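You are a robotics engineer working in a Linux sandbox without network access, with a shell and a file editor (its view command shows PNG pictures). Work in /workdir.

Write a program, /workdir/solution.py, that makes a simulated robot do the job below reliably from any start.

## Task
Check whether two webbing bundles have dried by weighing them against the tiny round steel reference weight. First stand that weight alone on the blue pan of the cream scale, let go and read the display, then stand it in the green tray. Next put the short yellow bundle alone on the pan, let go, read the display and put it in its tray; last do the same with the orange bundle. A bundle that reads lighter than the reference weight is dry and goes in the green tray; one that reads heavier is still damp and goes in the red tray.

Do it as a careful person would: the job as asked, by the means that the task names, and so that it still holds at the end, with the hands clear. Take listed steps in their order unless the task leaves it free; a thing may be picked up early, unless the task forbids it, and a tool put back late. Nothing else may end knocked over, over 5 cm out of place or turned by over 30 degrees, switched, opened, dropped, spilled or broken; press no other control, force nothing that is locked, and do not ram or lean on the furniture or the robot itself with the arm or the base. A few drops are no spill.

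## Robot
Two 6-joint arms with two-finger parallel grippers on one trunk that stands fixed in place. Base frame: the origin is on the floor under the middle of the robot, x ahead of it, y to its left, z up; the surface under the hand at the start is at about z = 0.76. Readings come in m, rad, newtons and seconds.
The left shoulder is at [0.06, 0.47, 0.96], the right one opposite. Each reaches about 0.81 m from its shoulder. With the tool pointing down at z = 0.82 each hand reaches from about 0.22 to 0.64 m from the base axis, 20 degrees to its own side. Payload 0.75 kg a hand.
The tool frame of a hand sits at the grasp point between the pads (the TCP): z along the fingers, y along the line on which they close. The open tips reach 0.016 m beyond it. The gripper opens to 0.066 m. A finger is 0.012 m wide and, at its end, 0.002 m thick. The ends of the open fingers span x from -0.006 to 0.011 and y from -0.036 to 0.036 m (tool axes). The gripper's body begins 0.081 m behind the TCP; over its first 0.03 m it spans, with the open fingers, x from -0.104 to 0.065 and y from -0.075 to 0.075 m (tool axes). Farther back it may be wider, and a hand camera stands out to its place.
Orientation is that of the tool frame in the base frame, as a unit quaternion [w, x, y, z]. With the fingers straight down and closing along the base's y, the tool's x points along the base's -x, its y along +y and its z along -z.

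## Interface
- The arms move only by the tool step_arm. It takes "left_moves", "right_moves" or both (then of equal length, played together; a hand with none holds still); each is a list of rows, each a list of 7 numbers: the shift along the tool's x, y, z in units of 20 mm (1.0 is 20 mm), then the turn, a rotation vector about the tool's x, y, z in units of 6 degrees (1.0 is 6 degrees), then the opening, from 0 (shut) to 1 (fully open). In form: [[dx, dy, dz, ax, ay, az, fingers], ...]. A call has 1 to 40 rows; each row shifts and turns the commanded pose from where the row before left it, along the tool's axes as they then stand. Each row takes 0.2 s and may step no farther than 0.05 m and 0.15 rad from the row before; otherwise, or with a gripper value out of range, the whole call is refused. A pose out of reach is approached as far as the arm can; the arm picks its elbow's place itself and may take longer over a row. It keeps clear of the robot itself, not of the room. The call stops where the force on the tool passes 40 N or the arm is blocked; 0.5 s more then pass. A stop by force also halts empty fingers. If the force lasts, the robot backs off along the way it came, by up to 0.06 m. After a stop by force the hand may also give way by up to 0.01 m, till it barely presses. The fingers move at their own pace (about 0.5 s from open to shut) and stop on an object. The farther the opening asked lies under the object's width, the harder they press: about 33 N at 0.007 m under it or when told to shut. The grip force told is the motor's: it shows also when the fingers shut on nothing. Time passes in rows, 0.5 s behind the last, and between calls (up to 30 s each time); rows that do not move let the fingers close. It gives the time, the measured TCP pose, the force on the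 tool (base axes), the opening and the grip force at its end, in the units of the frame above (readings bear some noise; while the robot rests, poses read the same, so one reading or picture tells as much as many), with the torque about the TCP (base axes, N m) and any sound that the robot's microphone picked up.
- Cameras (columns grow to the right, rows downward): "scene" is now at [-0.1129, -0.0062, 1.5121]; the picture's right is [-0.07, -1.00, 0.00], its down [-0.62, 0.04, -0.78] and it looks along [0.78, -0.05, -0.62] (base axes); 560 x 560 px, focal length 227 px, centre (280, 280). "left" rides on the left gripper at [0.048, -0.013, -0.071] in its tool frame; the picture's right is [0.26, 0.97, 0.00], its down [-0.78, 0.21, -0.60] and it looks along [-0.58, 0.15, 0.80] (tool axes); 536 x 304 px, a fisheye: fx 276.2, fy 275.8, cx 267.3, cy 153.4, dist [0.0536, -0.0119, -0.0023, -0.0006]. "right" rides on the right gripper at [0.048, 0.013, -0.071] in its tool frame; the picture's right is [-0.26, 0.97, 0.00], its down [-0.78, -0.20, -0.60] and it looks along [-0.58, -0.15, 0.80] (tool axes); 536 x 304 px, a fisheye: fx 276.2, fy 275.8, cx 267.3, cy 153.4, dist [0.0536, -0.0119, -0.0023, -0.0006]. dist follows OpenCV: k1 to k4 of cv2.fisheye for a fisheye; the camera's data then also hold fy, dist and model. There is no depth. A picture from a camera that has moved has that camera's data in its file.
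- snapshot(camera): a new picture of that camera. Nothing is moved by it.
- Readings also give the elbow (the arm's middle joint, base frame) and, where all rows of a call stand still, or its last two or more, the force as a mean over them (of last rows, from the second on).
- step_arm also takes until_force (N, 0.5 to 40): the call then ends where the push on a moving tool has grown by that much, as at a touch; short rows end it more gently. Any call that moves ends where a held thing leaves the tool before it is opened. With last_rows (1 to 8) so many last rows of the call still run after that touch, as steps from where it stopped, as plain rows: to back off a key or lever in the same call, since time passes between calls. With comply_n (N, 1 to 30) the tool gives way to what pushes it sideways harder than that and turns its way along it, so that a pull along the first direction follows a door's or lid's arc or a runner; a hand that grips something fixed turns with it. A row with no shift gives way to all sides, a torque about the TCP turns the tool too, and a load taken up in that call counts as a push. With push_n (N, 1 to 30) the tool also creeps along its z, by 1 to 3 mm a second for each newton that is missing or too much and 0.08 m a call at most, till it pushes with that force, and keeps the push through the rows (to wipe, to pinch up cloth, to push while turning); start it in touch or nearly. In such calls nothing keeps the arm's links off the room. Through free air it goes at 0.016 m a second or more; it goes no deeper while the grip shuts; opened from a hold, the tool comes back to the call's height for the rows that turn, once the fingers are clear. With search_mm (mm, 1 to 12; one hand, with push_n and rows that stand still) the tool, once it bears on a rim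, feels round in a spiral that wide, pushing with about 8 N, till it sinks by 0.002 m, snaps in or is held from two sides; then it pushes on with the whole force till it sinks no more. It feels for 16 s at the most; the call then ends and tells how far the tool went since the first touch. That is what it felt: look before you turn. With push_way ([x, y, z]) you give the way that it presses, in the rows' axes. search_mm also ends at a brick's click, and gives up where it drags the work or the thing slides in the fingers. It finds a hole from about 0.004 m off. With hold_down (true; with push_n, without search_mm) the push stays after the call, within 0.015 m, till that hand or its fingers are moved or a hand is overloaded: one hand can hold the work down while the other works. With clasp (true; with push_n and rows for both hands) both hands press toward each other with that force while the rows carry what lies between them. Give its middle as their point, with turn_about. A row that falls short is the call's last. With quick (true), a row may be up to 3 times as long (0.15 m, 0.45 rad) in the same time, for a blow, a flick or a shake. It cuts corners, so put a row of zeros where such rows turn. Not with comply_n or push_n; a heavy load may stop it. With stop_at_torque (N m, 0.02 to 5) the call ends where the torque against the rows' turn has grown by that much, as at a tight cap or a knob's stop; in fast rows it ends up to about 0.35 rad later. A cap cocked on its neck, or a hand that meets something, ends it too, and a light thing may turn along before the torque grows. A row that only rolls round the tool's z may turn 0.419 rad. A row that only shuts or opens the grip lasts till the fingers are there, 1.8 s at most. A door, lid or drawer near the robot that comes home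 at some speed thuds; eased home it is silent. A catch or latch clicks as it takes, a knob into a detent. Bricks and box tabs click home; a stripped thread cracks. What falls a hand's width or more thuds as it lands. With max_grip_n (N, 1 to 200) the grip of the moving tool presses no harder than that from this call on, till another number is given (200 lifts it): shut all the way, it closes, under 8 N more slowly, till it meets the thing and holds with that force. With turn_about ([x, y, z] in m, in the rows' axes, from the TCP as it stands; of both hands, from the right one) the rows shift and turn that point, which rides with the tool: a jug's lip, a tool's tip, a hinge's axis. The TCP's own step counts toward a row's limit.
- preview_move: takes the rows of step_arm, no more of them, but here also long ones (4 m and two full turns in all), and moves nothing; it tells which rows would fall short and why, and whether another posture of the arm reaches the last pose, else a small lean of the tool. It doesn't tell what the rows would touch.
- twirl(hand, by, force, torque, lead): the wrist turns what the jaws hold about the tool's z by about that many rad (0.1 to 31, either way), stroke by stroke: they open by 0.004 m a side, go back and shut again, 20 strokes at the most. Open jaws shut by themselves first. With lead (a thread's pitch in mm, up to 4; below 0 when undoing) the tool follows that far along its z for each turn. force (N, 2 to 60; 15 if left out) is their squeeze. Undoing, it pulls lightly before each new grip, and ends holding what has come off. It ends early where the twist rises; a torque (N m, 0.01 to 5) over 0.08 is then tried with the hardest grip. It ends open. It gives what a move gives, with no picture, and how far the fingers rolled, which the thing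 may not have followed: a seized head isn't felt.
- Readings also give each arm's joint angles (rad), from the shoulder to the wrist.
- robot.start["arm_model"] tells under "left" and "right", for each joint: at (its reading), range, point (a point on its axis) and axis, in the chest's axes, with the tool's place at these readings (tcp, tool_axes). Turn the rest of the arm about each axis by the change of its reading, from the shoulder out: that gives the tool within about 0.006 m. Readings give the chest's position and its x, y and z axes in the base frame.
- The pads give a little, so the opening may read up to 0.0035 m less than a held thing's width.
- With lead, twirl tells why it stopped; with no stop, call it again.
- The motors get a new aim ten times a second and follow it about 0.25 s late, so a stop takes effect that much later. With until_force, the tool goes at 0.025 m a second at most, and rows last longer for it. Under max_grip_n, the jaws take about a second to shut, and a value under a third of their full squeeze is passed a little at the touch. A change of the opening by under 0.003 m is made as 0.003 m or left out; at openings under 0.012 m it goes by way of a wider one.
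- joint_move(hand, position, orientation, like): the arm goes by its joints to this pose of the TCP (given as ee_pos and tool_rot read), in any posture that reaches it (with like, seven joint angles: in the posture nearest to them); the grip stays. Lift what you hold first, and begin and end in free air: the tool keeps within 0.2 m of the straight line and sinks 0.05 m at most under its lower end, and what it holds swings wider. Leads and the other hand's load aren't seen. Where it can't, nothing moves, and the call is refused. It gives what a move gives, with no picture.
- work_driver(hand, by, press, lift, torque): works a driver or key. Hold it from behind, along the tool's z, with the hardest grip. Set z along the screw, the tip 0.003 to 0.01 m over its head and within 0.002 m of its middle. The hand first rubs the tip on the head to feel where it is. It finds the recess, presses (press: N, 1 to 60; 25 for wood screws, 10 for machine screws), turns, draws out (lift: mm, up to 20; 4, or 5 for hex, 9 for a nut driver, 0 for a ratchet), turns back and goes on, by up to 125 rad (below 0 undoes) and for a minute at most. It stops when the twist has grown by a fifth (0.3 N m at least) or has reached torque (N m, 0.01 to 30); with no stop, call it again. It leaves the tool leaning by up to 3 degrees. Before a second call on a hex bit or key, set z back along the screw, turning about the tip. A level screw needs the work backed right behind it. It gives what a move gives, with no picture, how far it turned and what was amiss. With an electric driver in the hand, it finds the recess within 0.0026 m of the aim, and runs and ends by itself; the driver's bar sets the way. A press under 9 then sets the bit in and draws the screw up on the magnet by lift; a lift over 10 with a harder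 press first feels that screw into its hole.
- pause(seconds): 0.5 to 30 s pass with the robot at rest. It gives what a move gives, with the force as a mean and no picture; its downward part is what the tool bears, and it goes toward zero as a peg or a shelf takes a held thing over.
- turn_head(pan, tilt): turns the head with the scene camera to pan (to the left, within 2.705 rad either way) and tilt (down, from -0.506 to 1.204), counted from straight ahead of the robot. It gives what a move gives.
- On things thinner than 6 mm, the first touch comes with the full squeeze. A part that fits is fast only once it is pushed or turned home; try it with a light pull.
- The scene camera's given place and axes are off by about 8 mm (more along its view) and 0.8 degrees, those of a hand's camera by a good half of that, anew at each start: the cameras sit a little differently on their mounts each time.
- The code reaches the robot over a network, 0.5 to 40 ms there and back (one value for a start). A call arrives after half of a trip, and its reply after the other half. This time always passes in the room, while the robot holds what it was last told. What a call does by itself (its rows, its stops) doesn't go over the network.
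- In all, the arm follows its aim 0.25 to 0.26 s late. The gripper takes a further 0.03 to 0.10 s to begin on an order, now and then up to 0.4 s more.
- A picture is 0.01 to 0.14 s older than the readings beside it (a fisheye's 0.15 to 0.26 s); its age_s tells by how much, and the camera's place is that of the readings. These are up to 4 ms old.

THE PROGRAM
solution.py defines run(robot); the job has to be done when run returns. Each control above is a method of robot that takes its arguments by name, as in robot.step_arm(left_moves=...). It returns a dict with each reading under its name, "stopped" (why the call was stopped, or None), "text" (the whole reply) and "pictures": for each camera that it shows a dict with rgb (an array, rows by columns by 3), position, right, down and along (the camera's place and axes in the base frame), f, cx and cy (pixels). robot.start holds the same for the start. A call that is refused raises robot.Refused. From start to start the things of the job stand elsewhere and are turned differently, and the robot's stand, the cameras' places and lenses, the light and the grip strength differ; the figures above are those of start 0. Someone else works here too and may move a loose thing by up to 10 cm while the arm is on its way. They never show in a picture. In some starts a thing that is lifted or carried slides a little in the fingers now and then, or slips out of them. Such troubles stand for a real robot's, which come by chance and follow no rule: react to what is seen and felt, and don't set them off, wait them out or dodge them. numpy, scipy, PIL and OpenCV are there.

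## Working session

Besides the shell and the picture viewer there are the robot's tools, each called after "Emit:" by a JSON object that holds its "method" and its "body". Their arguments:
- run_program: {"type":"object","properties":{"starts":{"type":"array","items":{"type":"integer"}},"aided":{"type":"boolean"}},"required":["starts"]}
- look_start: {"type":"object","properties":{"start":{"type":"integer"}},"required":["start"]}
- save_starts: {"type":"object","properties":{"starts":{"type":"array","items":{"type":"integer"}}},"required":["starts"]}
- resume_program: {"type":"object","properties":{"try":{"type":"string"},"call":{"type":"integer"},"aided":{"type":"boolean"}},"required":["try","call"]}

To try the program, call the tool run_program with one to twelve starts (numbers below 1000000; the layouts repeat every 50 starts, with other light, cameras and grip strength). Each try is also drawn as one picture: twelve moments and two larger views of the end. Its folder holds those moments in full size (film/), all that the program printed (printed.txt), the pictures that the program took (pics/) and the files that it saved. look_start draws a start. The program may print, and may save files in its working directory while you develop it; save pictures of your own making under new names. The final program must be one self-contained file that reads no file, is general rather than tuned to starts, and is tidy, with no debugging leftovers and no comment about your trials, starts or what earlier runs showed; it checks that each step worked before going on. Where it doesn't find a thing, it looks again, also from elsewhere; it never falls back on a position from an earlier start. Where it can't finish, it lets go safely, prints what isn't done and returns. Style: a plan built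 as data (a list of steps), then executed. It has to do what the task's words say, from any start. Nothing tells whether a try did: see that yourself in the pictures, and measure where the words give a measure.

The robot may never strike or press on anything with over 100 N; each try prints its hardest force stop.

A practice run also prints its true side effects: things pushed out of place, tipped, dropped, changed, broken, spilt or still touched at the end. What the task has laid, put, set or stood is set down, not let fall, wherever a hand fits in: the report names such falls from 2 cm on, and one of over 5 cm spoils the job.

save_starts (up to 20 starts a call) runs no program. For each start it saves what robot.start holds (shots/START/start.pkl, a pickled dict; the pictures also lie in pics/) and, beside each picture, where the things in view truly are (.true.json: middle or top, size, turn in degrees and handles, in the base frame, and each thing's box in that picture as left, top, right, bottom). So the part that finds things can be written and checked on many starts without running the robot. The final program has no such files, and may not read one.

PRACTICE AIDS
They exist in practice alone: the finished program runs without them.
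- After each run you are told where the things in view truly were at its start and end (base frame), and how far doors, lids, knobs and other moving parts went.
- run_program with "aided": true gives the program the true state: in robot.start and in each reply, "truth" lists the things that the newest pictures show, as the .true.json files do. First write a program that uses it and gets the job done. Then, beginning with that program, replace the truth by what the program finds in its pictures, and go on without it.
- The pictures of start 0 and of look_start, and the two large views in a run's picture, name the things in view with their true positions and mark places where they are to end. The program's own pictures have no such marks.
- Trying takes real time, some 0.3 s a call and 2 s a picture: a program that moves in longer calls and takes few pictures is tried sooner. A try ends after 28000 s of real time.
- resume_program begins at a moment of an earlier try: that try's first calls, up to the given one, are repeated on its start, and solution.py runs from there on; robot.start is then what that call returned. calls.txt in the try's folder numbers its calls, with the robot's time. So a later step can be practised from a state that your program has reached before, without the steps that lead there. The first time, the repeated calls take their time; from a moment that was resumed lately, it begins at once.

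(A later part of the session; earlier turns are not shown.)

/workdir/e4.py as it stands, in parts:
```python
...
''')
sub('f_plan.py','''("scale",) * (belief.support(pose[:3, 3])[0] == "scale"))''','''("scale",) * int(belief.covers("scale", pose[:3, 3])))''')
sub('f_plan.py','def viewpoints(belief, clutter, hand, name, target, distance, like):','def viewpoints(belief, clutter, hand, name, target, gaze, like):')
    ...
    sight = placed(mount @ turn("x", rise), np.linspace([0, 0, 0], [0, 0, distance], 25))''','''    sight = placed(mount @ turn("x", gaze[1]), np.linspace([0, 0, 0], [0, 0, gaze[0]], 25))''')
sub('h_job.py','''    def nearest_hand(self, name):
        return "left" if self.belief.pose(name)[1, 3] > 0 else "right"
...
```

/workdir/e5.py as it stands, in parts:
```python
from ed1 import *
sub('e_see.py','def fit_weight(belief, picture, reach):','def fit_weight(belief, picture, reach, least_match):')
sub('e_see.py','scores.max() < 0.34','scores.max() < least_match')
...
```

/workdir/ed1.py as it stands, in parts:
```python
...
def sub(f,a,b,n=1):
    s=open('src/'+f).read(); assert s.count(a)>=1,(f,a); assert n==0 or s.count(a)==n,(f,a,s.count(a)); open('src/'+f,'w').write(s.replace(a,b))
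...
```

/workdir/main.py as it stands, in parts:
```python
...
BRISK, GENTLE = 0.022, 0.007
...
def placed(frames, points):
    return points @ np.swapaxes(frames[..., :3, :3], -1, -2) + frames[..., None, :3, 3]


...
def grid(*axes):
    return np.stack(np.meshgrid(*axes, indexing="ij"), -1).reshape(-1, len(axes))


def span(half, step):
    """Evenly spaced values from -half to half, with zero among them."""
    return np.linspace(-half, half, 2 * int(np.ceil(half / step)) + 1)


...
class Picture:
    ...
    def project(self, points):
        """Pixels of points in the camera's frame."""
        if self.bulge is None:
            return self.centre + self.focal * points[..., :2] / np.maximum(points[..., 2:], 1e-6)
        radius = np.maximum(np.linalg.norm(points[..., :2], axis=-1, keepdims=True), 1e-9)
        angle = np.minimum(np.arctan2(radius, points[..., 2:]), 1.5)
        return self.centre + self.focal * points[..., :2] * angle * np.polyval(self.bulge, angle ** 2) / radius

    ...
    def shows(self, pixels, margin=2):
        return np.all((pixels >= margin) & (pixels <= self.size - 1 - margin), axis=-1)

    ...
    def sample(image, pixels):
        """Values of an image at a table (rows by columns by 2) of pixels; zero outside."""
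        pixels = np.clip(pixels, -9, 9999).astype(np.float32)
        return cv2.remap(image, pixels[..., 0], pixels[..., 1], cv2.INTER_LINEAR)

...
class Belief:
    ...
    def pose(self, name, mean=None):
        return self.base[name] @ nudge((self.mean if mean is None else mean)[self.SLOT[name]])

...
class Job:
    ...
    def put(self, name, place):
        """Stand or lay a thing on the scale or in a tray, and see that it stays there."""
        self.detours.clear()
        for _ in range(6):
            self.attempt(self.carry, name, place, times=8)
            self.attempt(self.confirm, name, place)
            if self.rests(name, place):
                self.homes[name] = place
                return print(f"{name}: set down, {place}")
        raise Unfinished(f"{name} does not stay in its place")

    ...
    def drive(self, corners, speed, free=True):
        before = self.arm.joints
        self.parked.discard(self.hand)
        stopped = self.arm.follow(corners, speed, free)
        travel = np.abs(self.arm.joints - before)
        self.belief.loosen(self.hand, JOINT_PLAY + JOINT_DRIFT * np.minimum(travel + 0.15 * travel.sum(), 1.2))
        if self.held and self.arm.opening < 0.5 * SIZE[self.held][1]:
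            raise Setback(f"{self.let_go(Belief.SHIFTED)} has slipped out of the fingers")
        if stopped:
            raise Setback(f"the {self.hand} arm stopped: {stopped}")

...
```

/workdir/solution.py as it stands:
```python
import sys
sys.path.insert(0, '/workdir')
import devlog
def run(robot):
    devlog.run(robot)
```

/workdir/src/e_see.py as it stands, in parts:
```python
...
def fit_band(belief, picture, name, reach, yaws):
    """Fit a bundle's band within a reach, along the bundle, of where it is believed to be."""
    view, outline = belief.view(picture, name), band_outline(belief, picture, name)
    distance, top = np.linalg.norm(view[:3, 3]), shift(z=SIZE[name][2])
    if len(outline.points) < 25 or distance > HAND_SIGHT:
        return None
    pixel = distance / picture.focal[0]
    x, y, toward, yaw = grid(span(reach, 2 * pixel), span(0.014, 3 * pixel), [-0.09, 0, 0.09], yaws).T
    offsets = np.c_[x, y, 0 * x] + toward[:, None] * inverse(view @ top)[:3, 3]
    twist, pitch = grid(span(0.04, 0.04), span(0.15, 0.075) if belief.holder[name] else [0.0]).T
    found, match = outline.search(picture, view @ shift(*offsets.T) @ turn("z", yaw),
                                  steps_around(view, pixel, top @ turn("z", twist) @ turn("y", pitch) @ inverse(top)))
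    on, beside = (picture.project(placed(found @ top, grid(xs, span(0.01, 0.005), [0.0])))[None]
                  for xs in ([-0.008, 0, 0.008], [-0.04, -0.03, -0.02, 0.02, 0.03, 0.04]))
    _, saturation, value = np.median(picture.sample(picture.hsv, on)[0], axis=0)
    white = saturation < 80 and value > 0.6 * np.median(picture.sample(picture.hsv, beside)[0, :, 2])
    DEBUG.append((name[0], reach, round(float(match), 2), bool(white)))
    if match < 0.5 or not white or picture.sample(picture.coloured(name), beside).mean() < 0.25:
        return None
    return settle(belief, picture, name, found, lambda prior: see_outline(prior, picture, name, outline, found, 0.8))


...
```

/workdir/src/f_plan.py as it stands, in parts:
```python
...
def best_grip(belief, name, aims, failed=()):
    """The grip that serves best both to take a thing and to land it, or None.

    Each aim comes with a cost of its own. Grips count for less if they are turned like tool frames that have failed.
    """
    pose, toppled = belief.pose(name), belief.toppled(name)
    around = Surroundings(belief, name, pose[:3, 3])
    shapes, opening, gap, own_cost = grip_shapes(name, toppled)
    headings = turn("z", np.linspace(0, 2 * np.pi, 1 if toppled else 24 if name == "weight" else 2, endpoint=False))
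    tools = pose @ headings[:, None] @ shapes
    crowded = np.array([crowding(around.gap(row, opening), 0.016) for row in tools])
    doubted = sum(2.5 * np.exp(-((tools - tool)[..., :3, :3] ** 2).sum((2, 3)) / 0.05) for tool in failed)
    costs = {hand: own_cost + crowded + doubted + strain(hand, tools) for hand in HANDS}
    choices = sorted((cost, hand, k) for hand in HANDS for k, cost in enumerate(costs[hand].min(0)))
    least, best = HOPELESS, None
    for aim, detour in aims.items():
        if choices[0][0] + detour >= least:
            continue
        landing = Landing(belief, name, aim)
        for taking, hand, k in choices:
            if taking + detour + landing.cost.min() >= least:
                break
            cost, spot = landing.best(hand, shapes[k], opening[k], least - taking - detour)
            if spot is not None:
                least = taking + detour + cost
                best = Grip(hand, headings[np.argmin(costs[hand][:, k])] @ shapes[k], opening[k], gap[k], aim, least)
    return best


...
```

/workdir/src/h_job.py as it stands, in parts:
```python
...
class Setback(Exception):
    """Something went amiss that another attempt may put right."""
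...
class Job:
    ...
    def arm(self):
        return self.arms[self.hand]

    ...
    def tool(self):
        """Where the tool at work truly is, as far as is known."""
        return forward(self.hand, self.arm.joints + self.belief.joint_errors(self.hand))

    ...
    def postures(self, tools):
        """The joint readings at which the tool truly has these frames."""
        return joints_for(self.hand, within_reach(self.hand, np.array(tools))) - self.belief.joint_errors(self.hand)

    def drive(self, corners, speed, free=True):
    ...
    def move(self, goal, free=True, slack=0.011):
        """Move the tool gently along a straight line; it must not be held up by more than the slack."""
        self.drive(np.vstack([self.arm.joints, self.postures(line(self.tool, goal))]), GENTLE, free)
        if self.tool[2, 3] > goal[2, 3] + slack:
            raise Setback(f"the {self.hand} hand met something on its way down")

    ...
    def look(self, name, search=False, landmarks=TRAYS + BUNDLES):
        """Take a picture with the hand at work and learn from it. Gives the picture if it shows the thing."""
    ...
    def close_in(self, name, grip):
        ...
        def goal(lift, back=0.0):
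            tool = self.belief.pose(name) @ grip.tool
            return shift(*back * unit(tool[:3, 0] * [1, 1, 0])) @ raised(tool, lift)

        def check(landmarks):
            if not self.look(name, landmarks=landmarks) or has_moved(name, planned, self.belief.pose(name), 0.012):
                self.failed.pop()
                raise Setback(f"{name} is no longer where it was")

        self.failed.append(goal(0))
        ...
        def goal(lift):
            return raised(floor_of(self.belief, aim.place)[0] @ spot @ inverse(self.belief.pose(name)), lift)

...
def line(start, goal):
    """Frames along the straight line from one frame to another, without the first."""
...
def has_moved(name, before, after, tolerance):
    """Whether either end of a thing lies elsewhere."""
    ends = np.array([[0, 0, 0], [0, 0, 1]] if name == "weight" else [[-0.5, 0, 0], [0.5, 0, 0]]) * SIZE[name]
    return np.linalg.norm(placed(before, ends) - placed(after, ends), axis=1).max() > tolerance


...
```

```bash
cd /workdir && ls runs | tail -12 && grep -n -B8 -A3 "no longer" runs/012_start33/dev.txt | cut -c1-220 | head -90
```

```text
011_start14
011_start20
011_start27
011_start9
012_start12
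012_start14
012_start27
012_start28
012_start30
012_start33
012_start41
012_start5
69- #98 r trav [ 0.456 -0.499  0.895] h-45 t10 r0 err [0.3 1.3 0.3] rot [-0.3 0.1 0.2] F[-0.9 0.2 -3.6] op55.9
70- #100   look29 yellow ok change [34.1 2.4 -1.3] [0.0 -0.5 1.2] true-err [0.8 2.8 0.5] z0.772 -1.0 [('y', 0.016, 0.18, False), ('y', 0.065, 0.89, True)] 0.6s
71- #102   look30 yellow ok change [0.1 0.1 0.0] [-0.1 -0.1 0.1] true-err [0.8 2.8 0.5] z0.772 -0.9 [('y', 0.016, 0.88, True)] 0.3s
72- grip yellow right [ 0.5   -0.587  0.789] h-99 t0 r18 op53 gap4 off-43 C10.0 ('scale', (), False)
73- #103 r trav [ 0.504 -0.562  0.863] h-99 t0 r18 err [1.3 0.2 0.6] rot [-0.3 0.4 0.1] F[2.5 -1.1 5.5] op65.9
74- #105   look31 yellow ok change [1.7 -2.6 1.0] [-0.3 0.2 0.6] true-err [1.2 2.9 0.5] z0.772 -0.8 [('y', 0.016, 0.95, True)] 0.2s
75- #106 r move [ 0.5   -0.587  0.833] h-99 t0 r18 err [-0.2 0.1 0.3] rot [-0.2 0.1 0.2] F[3.6 -0.9 6.0] op52.9
76- #107   look32 yellow FAIL change [0.0 -0.0 -0.0] [-0.0 -0.0 0.0] true-err [1.2 2.9 0.5] z0.772 -0.8 [('y', 0.016, 0.95, False)] 0.1s
77:>> setback: yellow is no longer where it was
78- #108 r move [ 0.5   -0.587  0.913] h-99 t-0 r18 err [1.2 -0.8 -0.0] rot [-0.1 -0.1 0.3] F[-1.3 -0.8 -8.1] op52.9
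79- grip yellow right [ 0.5   -0.587  0.789] h-99 t0 r18 op53 gap4 off-43 C10.2 ('scale', (), False)
80- #110 r trav [ 0.459 -0.468  0.895] h-45 t10 r0 err [-0.6 0.6 -0.8] rot [-0.2 0.2 -0.1] F[3.0 0.6 5.5] op52.9
81- #112   look33 yellow ok change [-2.2 4.1 -1.1] [0.2 0.3 -0.7] true-err [1.2 2.4 0.5] z0.772 -0.5 [('y', 0.016, 0.87, True)] 0.3s
82- #114   look34 yellow ok change [-0.2 -0.3 -0.0] [-0.1 -0.1 0.1] true-err [1.3 2.2 0.5] z0.772 -0.4 [('y', 0.016, 0.88, True)] 0.2s
83- grip yellow right [ 0.501 -0.588  0.789] h-98 t0 r18 op53 gap4 off-43 C10.3 ('scale', (), False)
84- #115 r trav [ 0.504 -0.563  0.863] h-98 t0 r18 err [-0.4 1.9 0.9] rot [0.1 0.1 -0.0] F[3.4 0.4 6.2] op65.9
85- #117   look35 yellow ok change [-0.6 -2.6 1.3] [-0.4 0.4 0.7] true-err [1.5 2.2 0.5] z0.772 -0.3 [('y', 0.016, 0.94, True)] 0.2s
86- #118 r move [ 0.501 -0.588  0.833] h-98 t0 r18 err [-0.3 0.4 -2.0] rot [0.1 -0.1 -0.0] F[4.9 -0.4 4.7] op52.9
87- #119   look36 yellow FAIL change [-0.0 0.0 0.0] [0.0 -0.0 0.0] true-err [1.5 2.2 0.5] z0.772 -0.3 [('y', 0.016, 0.94, False)] 0.1s
88:>> setback: yellow is no longer where it was
89- #120 r move [ 0.501 -0.587  0.911] h-98 t0 r18 err [-1.6 0.7 -0.9] rot [-0.2 -0.1 0.1] F[-1.1 0.5 -9.2] op52.9
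90- grip yellow right [ 0.501 -0.588  0.789] h-98 t0 r18 op53 gap4 off-43 C10.4 ('scale', (), False)
91- #122 r trav [ 0.459 -0.469  0.895] h-45 t10 r0 err [1.3 0.1 -0.9] rot [-0.2 -0.2 0.1] F[1.7 0.5 5.4] op52.9
92- #124   look37 yellow ok change [-1.1 4.0 -2.0] [0.4 -0.2 -0.8] true-err [1.5 2.1 0.5] z0.772 -0.2 [('y', 0.016, 0.88, True)] 0.2s
93- #126   look38 yellow ok change [-0.0 -0.2 0.1] [-0.1 -0.0 0.0] true-err [1.7 2.0 0.5] z0.772 -0.2 [('y', 0.016, 0.88, True)] 0.2s
94- grip yellow right [ 0.501 -0.588  0.789] h-98 t0 r18 op53 gap4 off-43 C10.5 ('scale', (), False)
95- #127 r trav [ 0.505 -0.563  0.863] h-98 t0 r18 err [-0.4 0.7 0.9] rot [-0.2 0.3 -0.5] F[3.3 0.8 5.9] op65.9
96- #129   look39 yellow ok change [-0.2 -2.4 1.5] [-0.4 0.2 0.5] true-err [1.9 2.0 0.5] z0.772 -0.2 [('y', 0.016, 0.95, True)] 0.2s
97- #130 r move [ 0.502 -0.588  0.833] h-98 t0 r18 err [-1.5 -0.7 -2.4] rot [0.8 0.1 0.3] F[-9.7 3.4 3.9] op52.9
98- #131   look40 yellow FAIL change [0.0 0.0 0.0] [0.0 -0.0 0.0] true-err [1.9 2.0 0.5] z0.772 -0.2 [('y', 0.016, 0.96, False)] 0.1s
99:>> setback: yellow is no longer where it was
100- #132 r move [ 0.5   -0.588  0.91 ] h-98 t-0 r17 err [-1.8 0.4 -2.0] rot [0.1 -0.3 0.1] F[-1.0 -1.0 -9.6] op52.9
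101- grip yellow right [ 0.502 -0.588  0.789] h-98 t0 r18 op53 gap4 off-43 C10.6 ('scale', (), False)
102- #134 r trav [ 0.459 -0.469  0.895] h-45 t10 r0 err [1.6 -0.4 3.4] rot [-0.6 -0.6 -0.1] F[2.3 0.1 5.8] op52.9
103- #136   look41 yellow ok change [-1.3 3.4 -2.0] [0.4 -0.1 -0.5] true-err [2.0 2.0 0.5] z0.772 -0.2 [('y', 0.016, 0.88, True)] 0.2s
104- #138   look42 yellow ok change [-0.0 -0.2 0.0] [-0.1 0.0 0.1] true-err [2.0 2.0 0.5] z0.772 -0.1 [('y', 0.016, 0.87, True)] 0.2s
105- grip yellow right [ 0.502 -0.588  0.789] h-98 t0 r18 op53 gap4 off-43 C10.9 ('scale', (), False)
106- #139 r trav [ 0.505 -0.563  0.863] h-98 t0 r18 err [1.3 -0.5 0.1] rot [-0.3 -0.0 0.3] F[2.3 -0.8 6.3] op65.9
107- #141   look43 yellow ok change [0.2 -2.5 1.4] [-0.4 0.3 0.6] true-err [2.2 2.0 0.5] z0.772 -0.1 [('y', 0.016, 0.95, True)] 0.2s
108- #142 r move [ 0.502 -0.588  0.833] h-98 t0 r18 err [0.0 0.9 -0.5] rot [-0.2 -0.1 0.2] F[3.5 -0.2 5.7] op52.9
109- #143   look44 yellow FAIL change [0.0 -0.0 0.0] [-0.0 0.0 0.0] true-err [2.2 2.0 0.5] z0.772 -0.1 [('y', 0.016, 0.94, False)] 0.1s
110:>> setback: yellow is no longer where it was
111- #144 r move [ 0.502 -0.587  0.912] h-98 t0 r18 err [-2.1 1.0 -0.6] rot [0.2 -0.1 0.1] F[-1.0 0.5 -9.0] op52.9
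112- grip yellow right [ 0.502 -0.588  0.789] h-98 t0 r18 op53 gap4 off-43 C11.4 ('scale', (), False)
113- #146 r trav [ 0.46  -0.469  0.895] h-45 t10 r0 err [1.8 0.2 1.3] rot [-0.0 -0.0 0.1] F[2.4 0.7 5.6] op52.9
114- #148   look45 yellow ok change [-1.0 3.4 -2.0] [0.4 -0.1 -0.7] true-err [2.3 2.0 0.5] z0.772 -0.1 [('y', 0.016, 0.88, True)] 0.3s
115- #150   look46 yellow ok change [-0.0 -0.3 0.1] [-0.0 -0.0 0.0] true-err [2.6 1.9 0.5] z0.772 -0.0 [('y', 0.016, 0.88, True)] 0.2s
116- grip yellow right [ 0.502 -0.588  0.789] h-98 t0 r18 op53 gap4 off-43 C12.0 ('scale', (), False)
117- #151 r trav [ 0.506 -0.563  0.863] h-98 t0 r18 err [0.8 2.1 0.1] rot [-0.0 0.1 -0.1] F[3.0 -0.1 6.3] op65.9
118- #153   look47 yellow ok change [-0.2 -1.9 1.3] [-0.3 0.3 0.6] true-err [2.7 1.9 0.5] z0.772 -0.0 [('y', 0.016, 0.95, True)] 0.2s
119- #154 r move [ 0.502 -0.588  0.833] h-98 t0 r18 err [-1.2 0.6 -0.3] rot [0.4 0.1 -0.3] F[2.0 0.3 4.6] op52.9
120- #155   look48 yellow FAIL change [0.0 0.0 0.0] [0.0 0.0 0.0] true-err [2.7 1.9 0.5] z0.772 -0.0 [('y', 0.016, 0.95, False)] 0.1s
121:>> setback: yellow is no longer where it was
122- #156 r move [ 0.501 -0.587  0.912] h-98 t0 r18 err [-1.3 -1.0 -0.8] rot [0.3 -0.2 0.4] F[-1.8 -0.4 -8.4] op52.9
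123- grip yellow right [ 0.502 -0.588  0.789] h-98 t0 r18 op53 gap4 off-43 C12.3 ('scale', (), False)
124- #158 r trav [ 0.46  -0.469  0.895] h-45 t10 r0 err [1.3 -0.1 0.3] rot [-0.2 0.1 0.2] F[2.4 0.3 6.0] op52.9
125- #160   look49 yellow ok change [-0.7 3.3 -1.6] [0.4 -0.1 -0.6] true-err [2.7 1.9 0.5] z0.772 -0.0 [('y', 0.016, 0.88, True)] 0.2s
126- #162   look50 yellow ok change [-0.1 -0.3 0.1] [-0.1 0.0 -0.0] true-err [2.9 1.8 0.5] z0.772 0.0 [('y', 0.016, 0.87, True)] 0.2s
127- grip yellow right [ 0.503 -0.588  0.789] h-98 t0 r18 op53 gap4 off-43 C12.7 ('scale', (), False)
128- #163 r trav [ 0.506 -0.563  0.863] h-98 t0 r18 err [-0.2 1.2 -0.1] rot [-0.2 -0.0 -0.3] F[3.6 0.6 5.3] op65.9
129- #165   look51 yellow ok change [-0.6 -1.7 1.0] [-0.3 0.3 0.6] true-err [2.9 1.9 0.5] z0.772 0.0 [('y', 0.016, 0.95, True)] 0.2s
130- #166 r move [ 0.503 -0.588  0.833] h-98 t0 r18 err [-1.3 0.3 -0.4] rot [0.2 -0.1 0.1] F[-4.8 2.1 5.0] op52.9
131- #167   look52 yellow FAIL change [0.0 0.0 0.0] [0.0 -0.0 0.0] true-err [2.9 1.9 0.5] z0.772 0.0 [('y', 0.016, 0.95, False)] 0.1s
132:>> setback: yellow is no longer where it was
133- #168 r move [ 0.501 -0.588  0.912] h-98 t0 r18 err [-2.0 -1.3 0.6] rot [0.2 -0.3 0.2] F[0.1 -0.2 -8.5] op52.9
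134- grip yellow right [ 0.504 -0.574  0.79 ] h85 t9 r-18 op53 gap4 off-29 C12.8 ('scale', (), False)
135- #171 r trav [ 0.454 -0.618  0.895] h60 t10 r0 err [-0.1 0.1 0.1] rot [0.2 0.1 -0.4] F[1.4 -1.7 5.9] op52.9
```

```bash
cd /workdir && grep -n -B7 -A1 "no longer" runs/012_start28/dev.txt | cut -c1-220 | head -50; cat show.py
```

```text
201- grip orange left [0.598 0.079 0.89 ] h0 t40 r-0 op66 gap3 off16 C3.7 ('red', (), False)
202- #268 l trav [0.451 0.056 1.   ] h-0 t20 r0 err [-0.7 1.2 4.3] rot [0.2 -0.3 0.1] F[-10.1 15.7 -7.1] op66.0
203- #269   look81 orange ok change [-13.1 -10.0 4.3] [-0.2 1.4 -1.4] true-err [3.0 13.0 -0.0] z0.879 -0.0 [('o', 0.016, 0.9, True)] 0.3s
204- #271   look82 orange ok change [-0.3 0.1 -0.1] [-0.1 0.1 -0.2] true-err [2.6 12.6 0.0] z0.879 -0.1 [('o', 0.016, 0.89, True)] 0.2s
205- grip orange left [0.593 0.075 0.89 ] h-0 t40 r-0 op66 gap3 off16 C3.7 ('red', (), False)
206- #272 l trav [0.568 0.075 0.965] h-0 t40 r-0 err [1.7 -0.1 4.2] rot [0.3 -0.4 -0.1] F[7.0 -8.6 3.6] op66.0
207- #273   look83 orange FAIL change [0.7 0.4 0.4] [0.2 -0.2 -0.2] true-err [2.6 12.5 0.0] z0.879 -0.1 [('o', 0.016, 0.95, False)] 0.1s
208:>> setback: orange is no longer where it was
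209- #274 l move [0.57  0.075 1.009] h0 t40 r-1 err [0.4 1.5 -2.5] rot [-0.2 -0.2 0.2] F[-18.6 20.8 -7.5] op66.0
210- grip orange left [0.593 0.075 0.89 ] h-0 t40 r-0 op66 gap3 off16 C3.7 ('red', (), False)
211- #276 l trav [0.447 0.051 1.   ] h-0 t20 r0 err [1.7 0.9 -5.3] rot [-0.3 0.1 0.1] F[10.3 -12.9 0.9] op66.0
212- #277   look84 orange ok change [-1.5 -0.8 0.1] [-0.3 0.2 0.1] true-err [2.4 12.3 0.0] z0.879 -0.0 [('o', 0.016, 0.9, True)] 0.3s
213- #279   look85 orange ok change [-0.1 0.1 0.2] [-0.0 -0.0 -0.0] true-err [2.4 12.2 0.0] z0.879 -0.0 [('o', 0.016, 0.9, True)] 0.2s
214- grip orange left [0.593 0.074 0.89 ] h-0 t40 r0 op66 gap3 off16 C3.7 ('red', (), False)
215- #280 l trav [0.568 0.074 0.965] h-0 t40 r0 err [-0.5 1.0 4.6] rot [0.2 -0.4 0.0] F[5.7 -7.4 3.8] op66.0
216- #281   look86 orange FAIL change [0.7 0.2 0.5] [0.2 -0.2 -0.2] true-err [2.4 12.2 0.0] z0.879 -0.0 [('o', 0.016, 0.95, False)] 0.1s
217:>> setback: orange is no longer where it was
218- #282 l move [0.567 0.075 1.009] h0 t40 r-0 err [-1.0 -0.2 -0.6] rot [0.2 0.2 0.2] F[-19.3 21.8 -7.9] op66.0
219- grip orange left [0.593 0.074 0.89 ] h-0 t40 r0 op66 gap3 off16 C3.7 ('red', (), False)
220- #284 l trav [0.445 0.086 1.   ] h-15 t20 r0 err [1.8 -0.3 -3.0] rot [-0.1 0.1 0.1] F[8.5 -10.7 0.3] op66.0
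221- #285   look87 orange ok change [-4.6 1.0 1.5] [-0.9 0.9 0.1] true-err [2.9 13.0 -0.0] z0.879 -0.2 [('o', 0.016, 0.88, True)] 0.3s
222- #287   look88 orange ok change [0.7 -0.1 -0.5] [0.1 -0.2 -0.1] true-err [2.9 13.1 -0.0] z0.879 -0.3 [('o', 0.016, 0.88, True)] 0.3s
223- grip orange left [0.594 0.075 0.89 ] h-0 t40 r0 op66 gap3 off16 C3.7 ('red', (), False)
224- #288 l trav [0.569 0.075 0.965] h-0 t40 r0 err [-0.8 2.0 6.9] rot [0.1 -0.3 -0.0] F[-7.2 6.9 0.0] op66.0
225- #289   look89 orange FAIL change [1.1 1.1 0.8] [0.5 -0.3 -0.5] true-err [2.9 13.0 -0.0] z0.879 -0.3 [('o', 0.016, 0.95, False)] 0.1s
226:>> setback: orange is no longer where it was
227- #290 l move [0.567 0.077 1.011] h1 t40 r-1 err [-0.4 -0.1 0.7] rot [0.3 0.1 0.1] F[-19.3 21.3 -7.8] op66.0
228- grip orange left [0.594 0.075 0.89 ] h-0 t40 r0 op66 gap3 off16 C3.7 ('red', (), False)
229- #292 l trav [0.447 0.052 1.   ] h-0 t20 r0 err [1.9 0.7 -0.1] rot [0.1 -0.3 0.1] F[9.4 -14.7 4.1] op66.0
230- #293   look90 orange ok change [0.1 -0.8 -2.0] [0.2 -0.3 0.2] true-err [3.0 12.7 -0.0] z0.879 -0.2 [('o', 0.016, 0.9, True)] 0.3s
231- #295   look91 orange ok change [0.4 -0.1 -0.1] [-0.0 -0.1 0.1] true-err [3.0 12.5 -0.0] z0.879 -0.1 [('o', 0.016, 0.91, True)] 0.3s
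232- grip orange left [0.594 0.074 0.89 ] h-0 t40 r0 op66 gap3 off16 C3.7 ('red', (), False)
233- #296 l trav [0.569 0.075 0.965] h-0 t40 r0 err [-1.4 0.6 5.8] rot [0.1 -0.1 -0.2] F[-3.4 2.1 -0.3] op66.0
234- #297   look92 orange FAIL change [0.7 -0.1 0.7] [-0.1 -0.1 -0.0] true-err [3.0 12.5 -0.0] z0.879 -0.1 [('o', 0.016, 0.96, False)] 0.1s
235:>> setback: orange is no longer where it was
236- #298 l move [0.567 0.075 1.01 ] h0 t40 r-0 err [-0.7 -0.6 -0.6] rot [0.2 0.4 0.3] F[-19.0 21.9 -7.0] op66.0
237- grip orange left [0.594 0.074 0.89 ] h-0 t40 r0 op66 gap3 off16 C3.7 ('red', (), False)
238- #300 l trav [0.446 0.086 1.   ] h-15 t20 r0 err [1.7 -0.0 -1.3] rot [-0.2 -0.2 -0.3] F[5.4 -5.9 -0.2] op66.0
239- #301   look93 orange ok change [-1.7 1.0 -0.1] [-0.4 0.3 0.3] true-err [3.2 12.8 -0.0] z0.879 -0.2 [('o', 0.016, 0.89, True)] 0.3s
240- #303   look94 orange ok change [0.4 -0.0 -0.2] [0.0 -0.2 -0.1] true-err [3.3 12.9 -0.0] z0.879 -0.2 [('o', 0.016, 0.89, True)] 0.2s
241- grip orange left [0.594 0.075 0.89 ] h-0 t40 r0 op66 gap3 off16 C3.7 ('red', (), False)
242- #304 l trav [0.569 0.075 0.965] h-0 t40 r0 err [-2.6 -0.3 11.0] rot [0.8 -0.3 -0.3] F[-15.9 17.4 -5.0] op66.0
243- #305   look95 orange FAIL change [0.9 0.6 0.7] [0.3 -0.2 -0.3] true-err [3.3 12.9 -0.0] z0.879 -0.2 [('o', 0.016, 0.95, False)] 0.1s
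244:>> setback: orange is no longer where it was
245- #306 l move [0.566 0.075 1.016] h1 t40 r-1 err [-0.8 0.3 -0.3] rot [0.1 0.1 0.1] F[-19.3 21.0 -8.5] op66.0
246- grip orange left [0.594 0.075 0.89 ] h-0 t40 r0 op66 gap3 off16 C3.7 ('red', (), False)
247- #308 l trav [0.446 0.086 1.   ] h-15 t20 r0 err [2.0 -0.3 -1.7] rot [-0.0 -0.1 -0.1] F[10.0 -12.9 1.9] op66.0
248- #309   look96 orange ok change [-1.0 -0.1 -1.0] [-0.2 0.2 0.1] true-err [3.3 13.1 -0.0] z0.879 -0.3 [('o', 0.016, 0.89, True)] 0.2s
249- #311   look97 orange ok change [0.6 -0.1 -0.2] [0.0 -0.1 -0.1] true-err [3.5 13.1 -0.0] z0.879 -0.4 [('o', 0.016, 0.9, True)] 0.2s
250- grip orange left [0.594 0.075 0.89 ] h-0 t40 r0 op66 gap3 off16 C3.7 ('red', (), False)
# show.py RUN i j k ... : montage of logged looks with the belief drawn in
from cal2 import *
import sys,glob
run=sorted(glob.glob(f'runs/*{sys.argv[1]}'))[-1]; L=pickle.load(open(run+'/log.pkl','rb')); ims=[]
ids=[]
for a in sys.argv[2:]: ids+=list(range(int(a.split('-')[0]),int(a.split('-')[-1])+1))
z=2 if len(ids)<=4 else 1
for i in ids:
    e=L[i]; p=e['p']; b=e['b'] or (L[i+1]['b0'] if i+1<len(L) else e['b0'])
    names=[n for n in SIZE if b.knows(n) and (b.holder[n] in(None,p.camera))]
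    im=draw(b,p,names,z=2)
    if z==1: im=cv2.resize(im,None,fx=.6,fy=.6,interpolation=cv2.INTER_AREA)
    if p.camera=='scene': H,W=(608,1072) if z==2 else (365,643); im=cv2.resize(im[im.shape[0]//5:im.shape[0]//5+im.shape[1]*H//W],(W,H))
    cv2.putText(im,f"{i} {e['name']} {e['ok']}",(4,20),0,.7,(255,0,0),2); ims.append(im)
mont(ims,2 if z==2 else 3)
```

```bash
cd /workdir && python show.py 012_start33 32 && cp v/m.png v/a.png && python show.py 012_start28 83 && python -c "
from PIL import Image
a=Image.open('v/a.png');b=Image.open('v/m.png')
a=a.crop((0,0,1072,608));b=b.crop((0,0,1072,608))
c=Image.new('RGB',(1072,1216));c.paste(a,(0,0));c.paste(b,(0,608));c.resize((804,912)).save('v/m.png')"; cat t_band.py t_see.py
```

```text
from cal2 import *
import glob,sys
from devlog import true_of
from scipy.optimize import least_squares
def band(name,eye,l=.025,w=None,h=None):
    w=w or SIZE[name][1]; h=h or SIZE[name][2]
    c=box_corners(l,w,h); top=c[[1,3,7,5]]; lines=list(zip(top,np.roll(top,1,0)))
    if abs(eye[1])>w/2+.1*eye[2]:
        a,b=(c[2],c[6]) if eye[1]>0 else (c[0],c[4]); up=[0,0,h]
        lines+=[(a,b),(a,a+up),(b,b+up)]
    return Outline.of_lines(lines,.002)
ims=[]
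for run in sys.argv[1:]:
  L=pickle.load(open(sorted(glob.glob(f'runs/*{run}'))[-1]+'/log.pkl','rb'))
  for i,e in enumerate(L):
    n=e['name']; p=e['p']
    if n not in BUNDLES or not e['ok']: continue
    b=e['b']; V=b.view(p,n); eye=inverse(V)[:3,3]; d=np.linalg.norm(eye); O=band(n,eye); px=d/276
    toward=unit(eye); offs=grid(span(.008,1.5*px),span(.005,1.5*px),[0.]); offs=(offs[:,None]+span(.016,.004)[:,None]*toward).reshape(-1,3)
    sc=O.match(p,V@shift(*offs.T)); V1=V@shift(*offs[np.argmax(sc)])
    x=np.zeros(7); 
    for reach in (4,2.5,2):
        W=V1@nudge(x[:6]*[1,1,1,0,0,1]); pix,nor=O.seen(p,W); f=O.misfit(p,W,reach); cells={k:c.cell_contents for k,c in zip(f.__code__.co_freevars,f.__closure__)}
        def res(x):
            P=cells['points']*[1+x[6],1,1]
            return np.r_[((p.project(placed(V1@nudge(x[:6]*[1,1,1,0,0,1]),P))-cells['found'])*cells['normals']).sum(1),x/[.05,.05,.05,1,1,1,1]]
        x=least_squares(res,x,loss='cauchy',f_scale=.6,x_scale=[.001]*3+[.01]*4).x
    W=V1@nudge(x[:6]*[1,1,1,0,0,1]); r=res(x)[:-7]
    print(run[-7:],i,n,'held' if e['held'] else '',np.round(eye*1e3),'match %.2f'%sc.max(),'off',np.round(step_between(V,W)[:3]*1e3,1),'yaw %.1f len %.1f share %.2f'%(np.degrees(x[5]),25*(1+x[6]),np.sum(abs(r)<1.2)/len(O.points)))
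    c=p.project(placed(W,O.points*[1+x[6],1,1])); m=c.mean(0); z=min(200/np.ptp(c,axis=0).max(),8); im=cv2.warpAffine(p.rgb,np.c_[z*np.eye(2),130-z*m],(260,260),flags=cv2.INTER_CUBIC)
    for u,v in (c-m)*z+130: cv2.circle(im,(int(u),int(v)),1,(255,0,255),-1)
    cv2.putText(im,f"{i} {sc.max():.2f}",(4,20),0,.6,(255,0,0),2); ims.append(im)
mont(ims[:40],8)
# t_see.py RUN... : replay every logged look through the present perception, from the logged prior and from no prior
from cal2 import *
import glob,sys,time
from devlog import true_of,I
def fix(b,e):
    b=b.copy(); b.clutter=e.get('crates') or getattr(b,'clutter',[]); return b
for run in sys.argv[1:]:
  L=pickle.load(open(sorted(glob.glob(f'runs/*{run}'))[-1]+'/log.pkl','rb'))
  for i,e in enumerate(L[:80]):
    n=e['name']; p=e['p']
    if n not in LOADS: continue
    b=fix(e['b0'],e); out=''; t=true_of(e['truth'],n)
    for mode in (0,1):
        if mode:
            if e['held']: continue
            b=b.copy(); b.forget(n)
        DEBUG.clear(); t0=time.time(); r=see(b,p,n,not e['held'])
        s='FAIL'
        if r:
            P=r.pose(n); P=forward(p.camera,p.joints+r.joint_errors(p.camera))@P if e['held'] else P
            s=I((middle_of(n,P)-t['centre'])*1e3) if t else 'NOTRUTH'; s+=' top' if r.toppled(n) else ''
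        out+=' | %s %s %.1fs'%(s,DEBUG[-2:],time.time()-t0)
    print(run[-2:],i,n[:3],'H'*bool(e['held']),'T' if t else '-',out)
```

View /workdir/v/m.png

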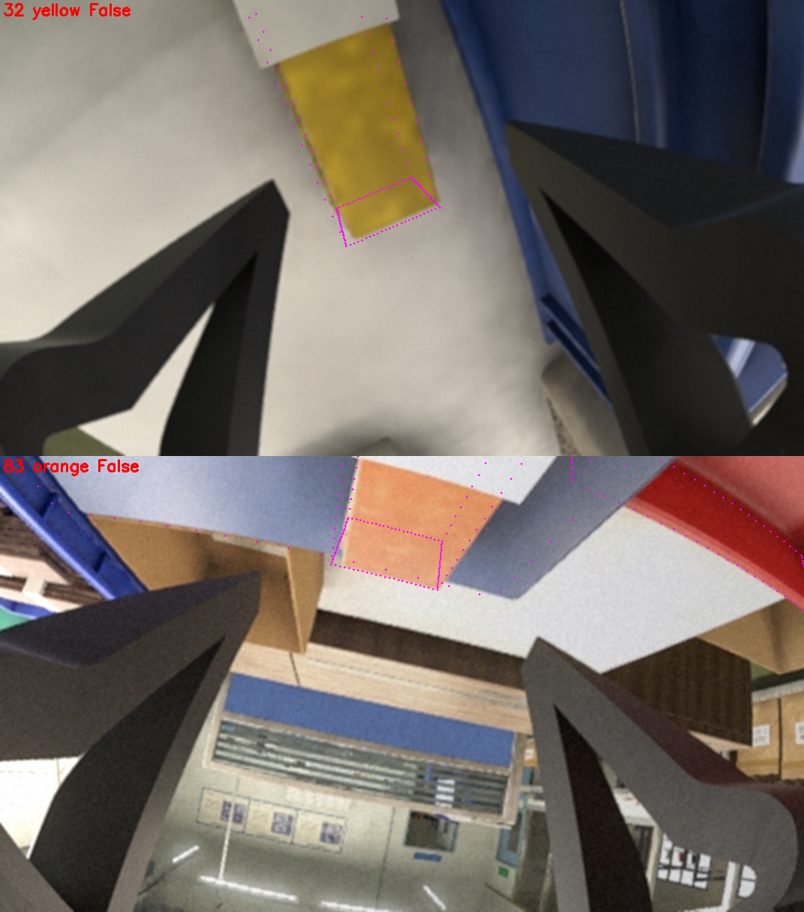

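```bash
cd /workdir && for d in runs/*; do s=$(cat $d/printed.txt 2>/dev/null | grep -E "slipped|set down|left the|leaves" | sed 's/setback: //; s/ has slipped out of the fingers/ SLIP/; s/: set down, /→/' | tr '\n' ';' | cut -c1-200); echo "$d $s"; done; grep -h "!!" runs/01[12]*/dev.txt | cut -c1-200 | sort | uniq -c | sort -rn | head -20
```

```text
runs/002_start1 
runs/005_start0 
runs/006_start1 
runs/007_start2 
runs/007_start3 
runs/008_start0 weight→scale;weight→green;yellow→scale;yellow→green;orange→scale;orange→red;
runs/009_start14    !! 37 stopped in row 5 (right hand): the held thing left the tool; the commanded pose is now the measured one ['stopped in row 5 (right hand): the held thing left the tool; the commanded pose is no
runs/009_start20 weight→scale;weight→green;yellow→scale;yellow→green;orange→scale;orange→red;
runs/009_start27 weight→scale;   !! 82 stopped in row 12 (right hand): the held thing left the tool; the commanded pose is now the measured one ['stopped in row 12 (right hand): the held thing left the tool; the comma
runs/009_start4 weight→scale;weight→green;   !! 107 stopped in row 9 (right hand): the held thing left the tool; the commanded pose is now the measured one ['stopped in row 9 (right hand): the held thing left the too
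runs/009_start46 weight→scale;weight→green;yellow→scale;yellow→green;orange→scale;orange→red;
runs/009_start9 weight→scale;weight→green;
runs/010_start9 
runs/011_start14 weight→scale;weight→green;yellow SLIP;yellow→scale;yellow→green;orange→scale;orange→red;
runs/011_start20 weight→scale;weight→green;yellow→scale;yellow→green;orange→scale;orange→red;
runs/011_start27 weight→scale;weight→green;yellow→scale;yellow→green;orange→scale;
runs/011_start9 weight→scale;weight→green;yellow→scale;yellow→green;orange→scale;orange→red;
runs/012_start12 weight→scale;weight→green;yellow→scale;yellow→green;orange→scale;orange→red;
runs/012_start14 weight→scale;weight SLIP;
runs/012_start27 weight→scale;weight SLIP;
runs/012_start28 weight→scale;weight→green;yellow→scale;yellow→green;orange→scale;orange→red;
runs/012_start30 weight→scale;weight→green;yellow→scale;yellow→green;orange→scale;orange→red;
runs/012_start33 weight→scale;weight→green;yellow→scale;yellow→green;orange→scale;orange→red;
runs/012_start41 weight→scale;weight→green;yellow→scale;yellow→green;orange→scale;orange→red;
runs/012_start5 weight→scale;weight→green;yellow→scale;yellow→green;orange→scale;orange→red;
      1    !! 87 stopped in row 5 (right hand): the held thing left the tool; the commanded pose is now the measured one []
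      1    !! 82 stopped in row 11 (right hand): the held thing left the tool; the commanded pose is now the measured one ['heard: thud']
      1    !! 335 None ['stops so far: 2, the hardest at 40 N']
      1    !! 332 None ['stops so far: 2, the hardest at 40 N']
      1    !! 330 None ['stops so far: 2, the hardest at 40 N']
      1    !! 327 None ['stops so far: 2, the hardest at 40 N']
      1    !! 325 None ['stops so far: 2, the hardest at 40 N']
      1    !! 324 None ['stops so far: 2, the hardest at 40 N']
      1    !! 321 None ['stops so far: 2, the hardest at 40 N']
      1    !! 319 None ['stops so far: 2, the hardest at 40 N']
      1    !! 317 None ['stops so far: 2, the hardest at 40 N']
      1    !! 316 None ['stops so far: 2, the hardest at 40 N']
      1    !! 315 None ['stops so far: 2, the hardest at 40 N']
      1    !! 314 None ['stops so far: 2, the hardest at 40 N']
      1    !! 313 None ['stops so far: 2, the hardest at 40 N']
      1    !! 312 None ['stops so far: 2, the hardest at 40 N']
      1    !! 311 None ['stops so far: 2, the hardest at 40 N']
      1    !! 310 None ['stops so far: 2, the hardest at 40 N']
      1    !! 309 None ['stops so far: 2, the hardest at 40 N']
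      1    !! 308 None ['stops so far: 2, the hardest at 40 N']
```

```bash
cd /workdir && cat ed1.py && cp -r src src_ctx6 && python - <<'E'
from ed1 import *
sub('e_see.py','''    on, beside = (picture.project(placed(found @ top, grid(xs, span(0.01, 0.005), [0.0])))[None]
                  for xs in ([-0.008, 0, 0.008], [-0.04, -0.03, -0.02, 0.02, 0.03, 0.04]))
    _, saturation, value = np.median(picture.sample(picture.hsv, on)[0], axis=0)
''','''    on, beside = (picture.project(placed(found @ top, grid(xs, span(0.01, 0.005), [0.0])))
                  for xs in (span(0.009, 0.003), [-0.04, -0.03, -0.02, 0.02, 0.03, 0.04]))
    on, beside = on[None, picture.shows(on)], beside[None, picture.shows(beside)]
    if not on.size or not beside.size:
        return None
    _, saturation, value = np.median(picture.sample(picture.hsv, on)[0], axis=0)
''')
sub('f_plan.py','''    doubted = sum(2.5 * np.exp(-((tools - tool)[..., :3, :3] ** 2).sum((2, 3)) / 0.05) for tool in failed)
''','''    doubted = sum(2.5 * np.exp(-(((tools - tool) / [0.22, 0.22, 0.22, 0.025]) ** 2).sum((2, 3))) for tool in failed)
''')
sub('f_plan.py','Grips count for less if they are turned like tool frames that have failed.','Grips count for less if they are like tool frames that have failed.')
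sub('h_job.py','''        def check(landmarks):
            if not self.look(name, landmarks=landmarks) or has_moved(name, planned, self.belief.pose(name), 0.012):
                self.failed.pop()
                raise Setback(f"{name} is no longer where it was")
''','''        def check(landmarks):
            if not self.look(name, landmarks=landmarks) or has_moved(name, planned, self.belief.pose(name), 0.022):
                raise Setback(f"{name} is not seen where it was")
''')
sub('h_job.py','''        self.drive(np.vstack([self.arm.joints, self.postures(line(self.tool, goal))]), GENTLE, free)
        if self.tool[2, 3] > goal[2, 3] + slack:
''','''        start = self.tool
        self.drive(np.vstack([self.arm.joints, self.postures(line(start, goal))]), GENTLE, free)
        if start[2, 3] > goal[2, 3] and self.tool[2, 3] > goal[2, 3] + slack:
''')
E
./build.sh; sed -n 1,200p runs/012_start27/dev.txt | grep -n -A45 "slipped" | cut -c1-200
```

```text
import re
def sub(f,a,b,n=1):
    s=open('src/'+f).read(); assert s.count(a)>=1,(f,a); assert n==0 or s.count(a)==n,(f,a,s.count(a)); open('src/'+f,'w').write(s.replace(a,b))
def between(f,a,b,new):
    s=open('src/'+f).read(); i=s.index(a); j=s.index(b,i+1) if b else len(s); open('src/'+f,'w').write(s[:i]+new+s[j:])
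64:>> setback: weight has slipped out of the fingers
65- #88 r move [ 0.484 -0.087  0.975] h52 t18 r-0 err [1.4 0.3 15.3] rot [0.6 -2.0 -0.1] F[-0.2 -1.4 -9.5] op0.0
66->> setback: the right hand met something on its way down
67- grip weight right [ 0.485 -0.086  0.889] h45 t10 r0 op56 gap16 off1 C0.2 ('green', (), False)
68- #90 r trav [ 0.456 -0.111  0.968] h45 t10 r0 err [0.6 1.2 1.1] rot [-0.0 -0.6 0.0] F[13.3 11.5 4.6] op0.0
69- #92   look27 weight ok change [-10.7 29.9 13.2] [-21.6 -87.9 -22.0] true-err [0.1 0.4 0.0] z0.876 [(0.02, 0.08), (0.004, 0.21), ('side', 0.45, 0.98)] 0.6s
70- #94   look28 weight ok change [0.2 -0.6 0.1] [-2.0 0.0 -0.0] true-err [0.1 0.5 0.0] z0.876 [('side', 0.42, 0.36)] 0.3s
71- grip weight right [ 0.454 -0.048  0.881] h150 t-40 r0 op52 gap14 off5 C1.3 ('green', (), False)
72- #95 r trav [ 0.476 -0.06   0.955] h150 t-40 r0 err [-0.1 1.2 0.8] rot [0.4 -0.5 0.3] F[0.1 1.5 -1.6] op65.9
73- #97   look29 weight ok change [-17.4 4.0 0.6] [2.8 0.4 1.6] true-err [-10.6 14.5 0.1] z0.876 [('side', 0.55, 1.24)] 0.3s
74->> setback: weight is no longer where it was
75- #98 r move [ 0.462 -0.05   1.014] h147 t-40 r-2 err [-4.2 -5.8 -1.1] rot [0.2 -0.2 0.2] F[-0.4 -2.6 -8.8] op52.0
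76- grip weight right [ 0.444 -0.034  0.881] h152 t-40 r0 op52 gap14 off5 C1.4 ('green', (), False)
77- #100 r trav [ 0.443 -0.072  0.96 ] h90 t10 r0 err [0.1 1.9 -1.4] rot [0.1 -0.1 -0.4] F[17.9 16.1 4.1] op52.0
78- #102   look30 weight ok change [11.3 0.1 1.0] [3.6 -0.1 -0.8] true-err [-11.2 14.9 0.1] z0.876 [('side', 0.47, 1.57)] 0.3s
79- #104   look31 weight ok change [1.4 -2.2 -0.3] [-1.0 0.6 0.1] true-err [-11.5 14.9 0.1] z0.876 [('side', 0.49, 0.92)] 0.3s
80- grip weight right [ 0.443 -0.034  0.881] h153 t-40 r-0 op52 gap14 off5 C1.3 ('green', (), False)
81- #105 r trav [ 0.465 -0.045  0.955] h153 t-40 r-0 err [-0.9 1.1 2.6] rot [0.3 -0.2 0.4] F[-1.5 -3.6 -1.9] op65.9
82- #107   look32 weight FAIL change [-8.2 8.3 -13.8] [-2.4 -0.4 -4.1] true-err [-12.6 15.1 0.1] z0.876 [('side', 0.12, 0.15)] 0.3s
83->> setback: weight is no longer where it was
84- #108 r move [ 0.45  -0.04   1.006] h160 t-39 r4 err [-4.2 -4.5 -1.8] rot [0.3 -0.3 -0.1] F[-0.9 -2.3 -9.3] op52.0
85- grip weight right [ 0.441 -0.034  0.881] h155 t-40 r-0 op52 gap14 off5 C1.2 ('green', (), False)
86- #110 r trav [ 0.441 -0.072  0.96 ] h90 t10 r0 err [0.8 1.0 -0.7] rot [0.4 -0.0 -0.3] F[2.4 2.3 -1.5] op52.0
87- #112   look33 weight FAIL change [0.0 0.0 -0.0] [0.0 -0.0 -0.0] true-err [-12.6 15.1 0.1] z0.876 [('side', 0.13, 0.12), ('side', 0.13, 0.12)] 1.1s
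88- #113 r trav [ 0.416 -0.059  0.96 ] h45 t10 r0 err [-0.2 1.9 1.2] rot [-0.2 -0.3 -0.1] F[12.1 13.3 5.1] op65.9
89- #114   look34 weight ok change [4.6 5.9 15.0] [9.4 0.9 -0.3] true-err [-11.0 13.5 0.1] z0.876 [('side', 0.45, 0.37)] 0.3s
90- #116   look35 weight ok change [1.8 -0.9 0.8] [0.9 -0.2 -0.0] true-err [-10.4 12.2 0.2] z0.876 [('side', 0.44, 0.71)] 0.4s
91- grip weight right [ 0.444 -0.037  0.881] h159 t-40 r0 op52 gap14 off5 C1.2 ('green', (), False)
92- #117 r trav [ 0.467 -0.046  0.955] h159 t-40 r0 err [-1.3 0.6 -0.4] rot [0.4 -0.5 0.3] F[11.9 18.9 1.8] op65.9
93- #119   look36 weight ok change [8.0 1.8 2.1] [-3.1 0.5 -2.3] true-err [-10.6 11.8 0.2] z0.876 [('side', 0.55, 1.73)] 0.3s
94- #120 r move [ 0.443 -0.037  0.925] h159 t-40 r0 err [-1.2 2.5 -0.6] rot [0.3 -0.4 0.1] F[3.6 5.7 6.6] op52.0
95- #121   look37 weight ok change [2.6 1.5 1.3] [-0.2 -0.4 -0.2] true-err [-10.6 11.7 0.2] z0.876 [('side', 0.51, 1.41)] 0.3s
96- #122 r move [ 0.443 -0.037  0.91 ] h158 t-40 r0 err [-1.4 1.3 -0.3] rot [0.1 0.1 0.2] F[4.3 6.0 6.4] op52.0
97- #123   look38 weight ok change [-0.6 -1.4 1.0] [-1.7 0.3 -0.6] true-err [-10.8 11.7 0.2] z0.876 [('side', 0.46, 0.46)] 0.3s
98- #124 r move [ 0.443 -0.037  0.894] h158 t-40 r0 err [-1.3 0.6 -1.1] rot [-0.0 0.0 -0.1] F[-3.9 -3.3 3.7] op52.0
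99- #125 r move [ 0.443 -0.037  0.887] h158 t-40 r0 err [-1.2 1.1 0.7] rot [0.2 -0.2 -0.1] F[1.5 5.0 6.0] op52.0
100- #130 touch err 109.7 F[-5.1 -8.1 -2.5]
101->> setback: a finger met something on the way down to weight
102- #131 r move [ 0.442 -0.034  0.925] h158 t-40 r-0 err [-0.8 0.7 2.9] rot [0.3 -0.3 0.6] F[-1.2 -2.5 -8.9] op52.0
103- grip weight right [ 0.443 -0.037  0.881] h158 t-40 r0 op52 gap14 off5 C3.6 ('green', (), False)
104- #133 r trav [ 0.443 -0.075  0.96 ] h90 t10 r0 err [0.8 0.4 -0.0] rot [0.4 0.2 -0.3] F[3.5 4.7 -1.0] op52.0
105- #135   look39 weight ok change [-8.1 -7.8 -2.7] [0.9 -1.2 2.1] true-err [-10.7 11.5 0.2] z0.876 [('side', 0.46, 1.37)] 0.3s
106- #137   look40 weight ok change [-0.8 0.6 -0.0] [0.3 -0.2 0.0] true-err [-10.7 11.4 0.2] z0.876 [('side', 0.47, 1.39)] 0.3s
107- grip weight right [ 0.443 -0.037  0.881] h158 t-40 r0 op52 gap14 off5 C3.6 ('green', (), False)
108- #138 r trav [ 0.466 -0.047  0.955] h158 t-40 r0 err [1.1 0.6 3.4] rot [0.3 -0.3 0.4] F[4.5 6.8 2.0] op65.9
109- #140   look41 weight ok change [6.3 2.8 0.1] [0.1 -0.9 -0.7] true-err [-10.6 11.4 0.2] z0.876 [('side', 0.58, 1.73)] 0.3s
```

```bash
cd /workdir && cat > build.sh <<'E'
#!/bin/sh
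cd /workdir && cat src/[a-z]_*.py > main.py
python - <<'P'
import re
s=''.join(l for l in open('main.py') if 'DEBUG' not in l)
s=re.sub(r'\n{4,}','\n\n\n',s)
open('final.py','w').write(s)
P
E
./build.sh && cp final.py solution.py && python -c "import final" && wc final.py
```

```text
 1719 10267 86246 final.py
```

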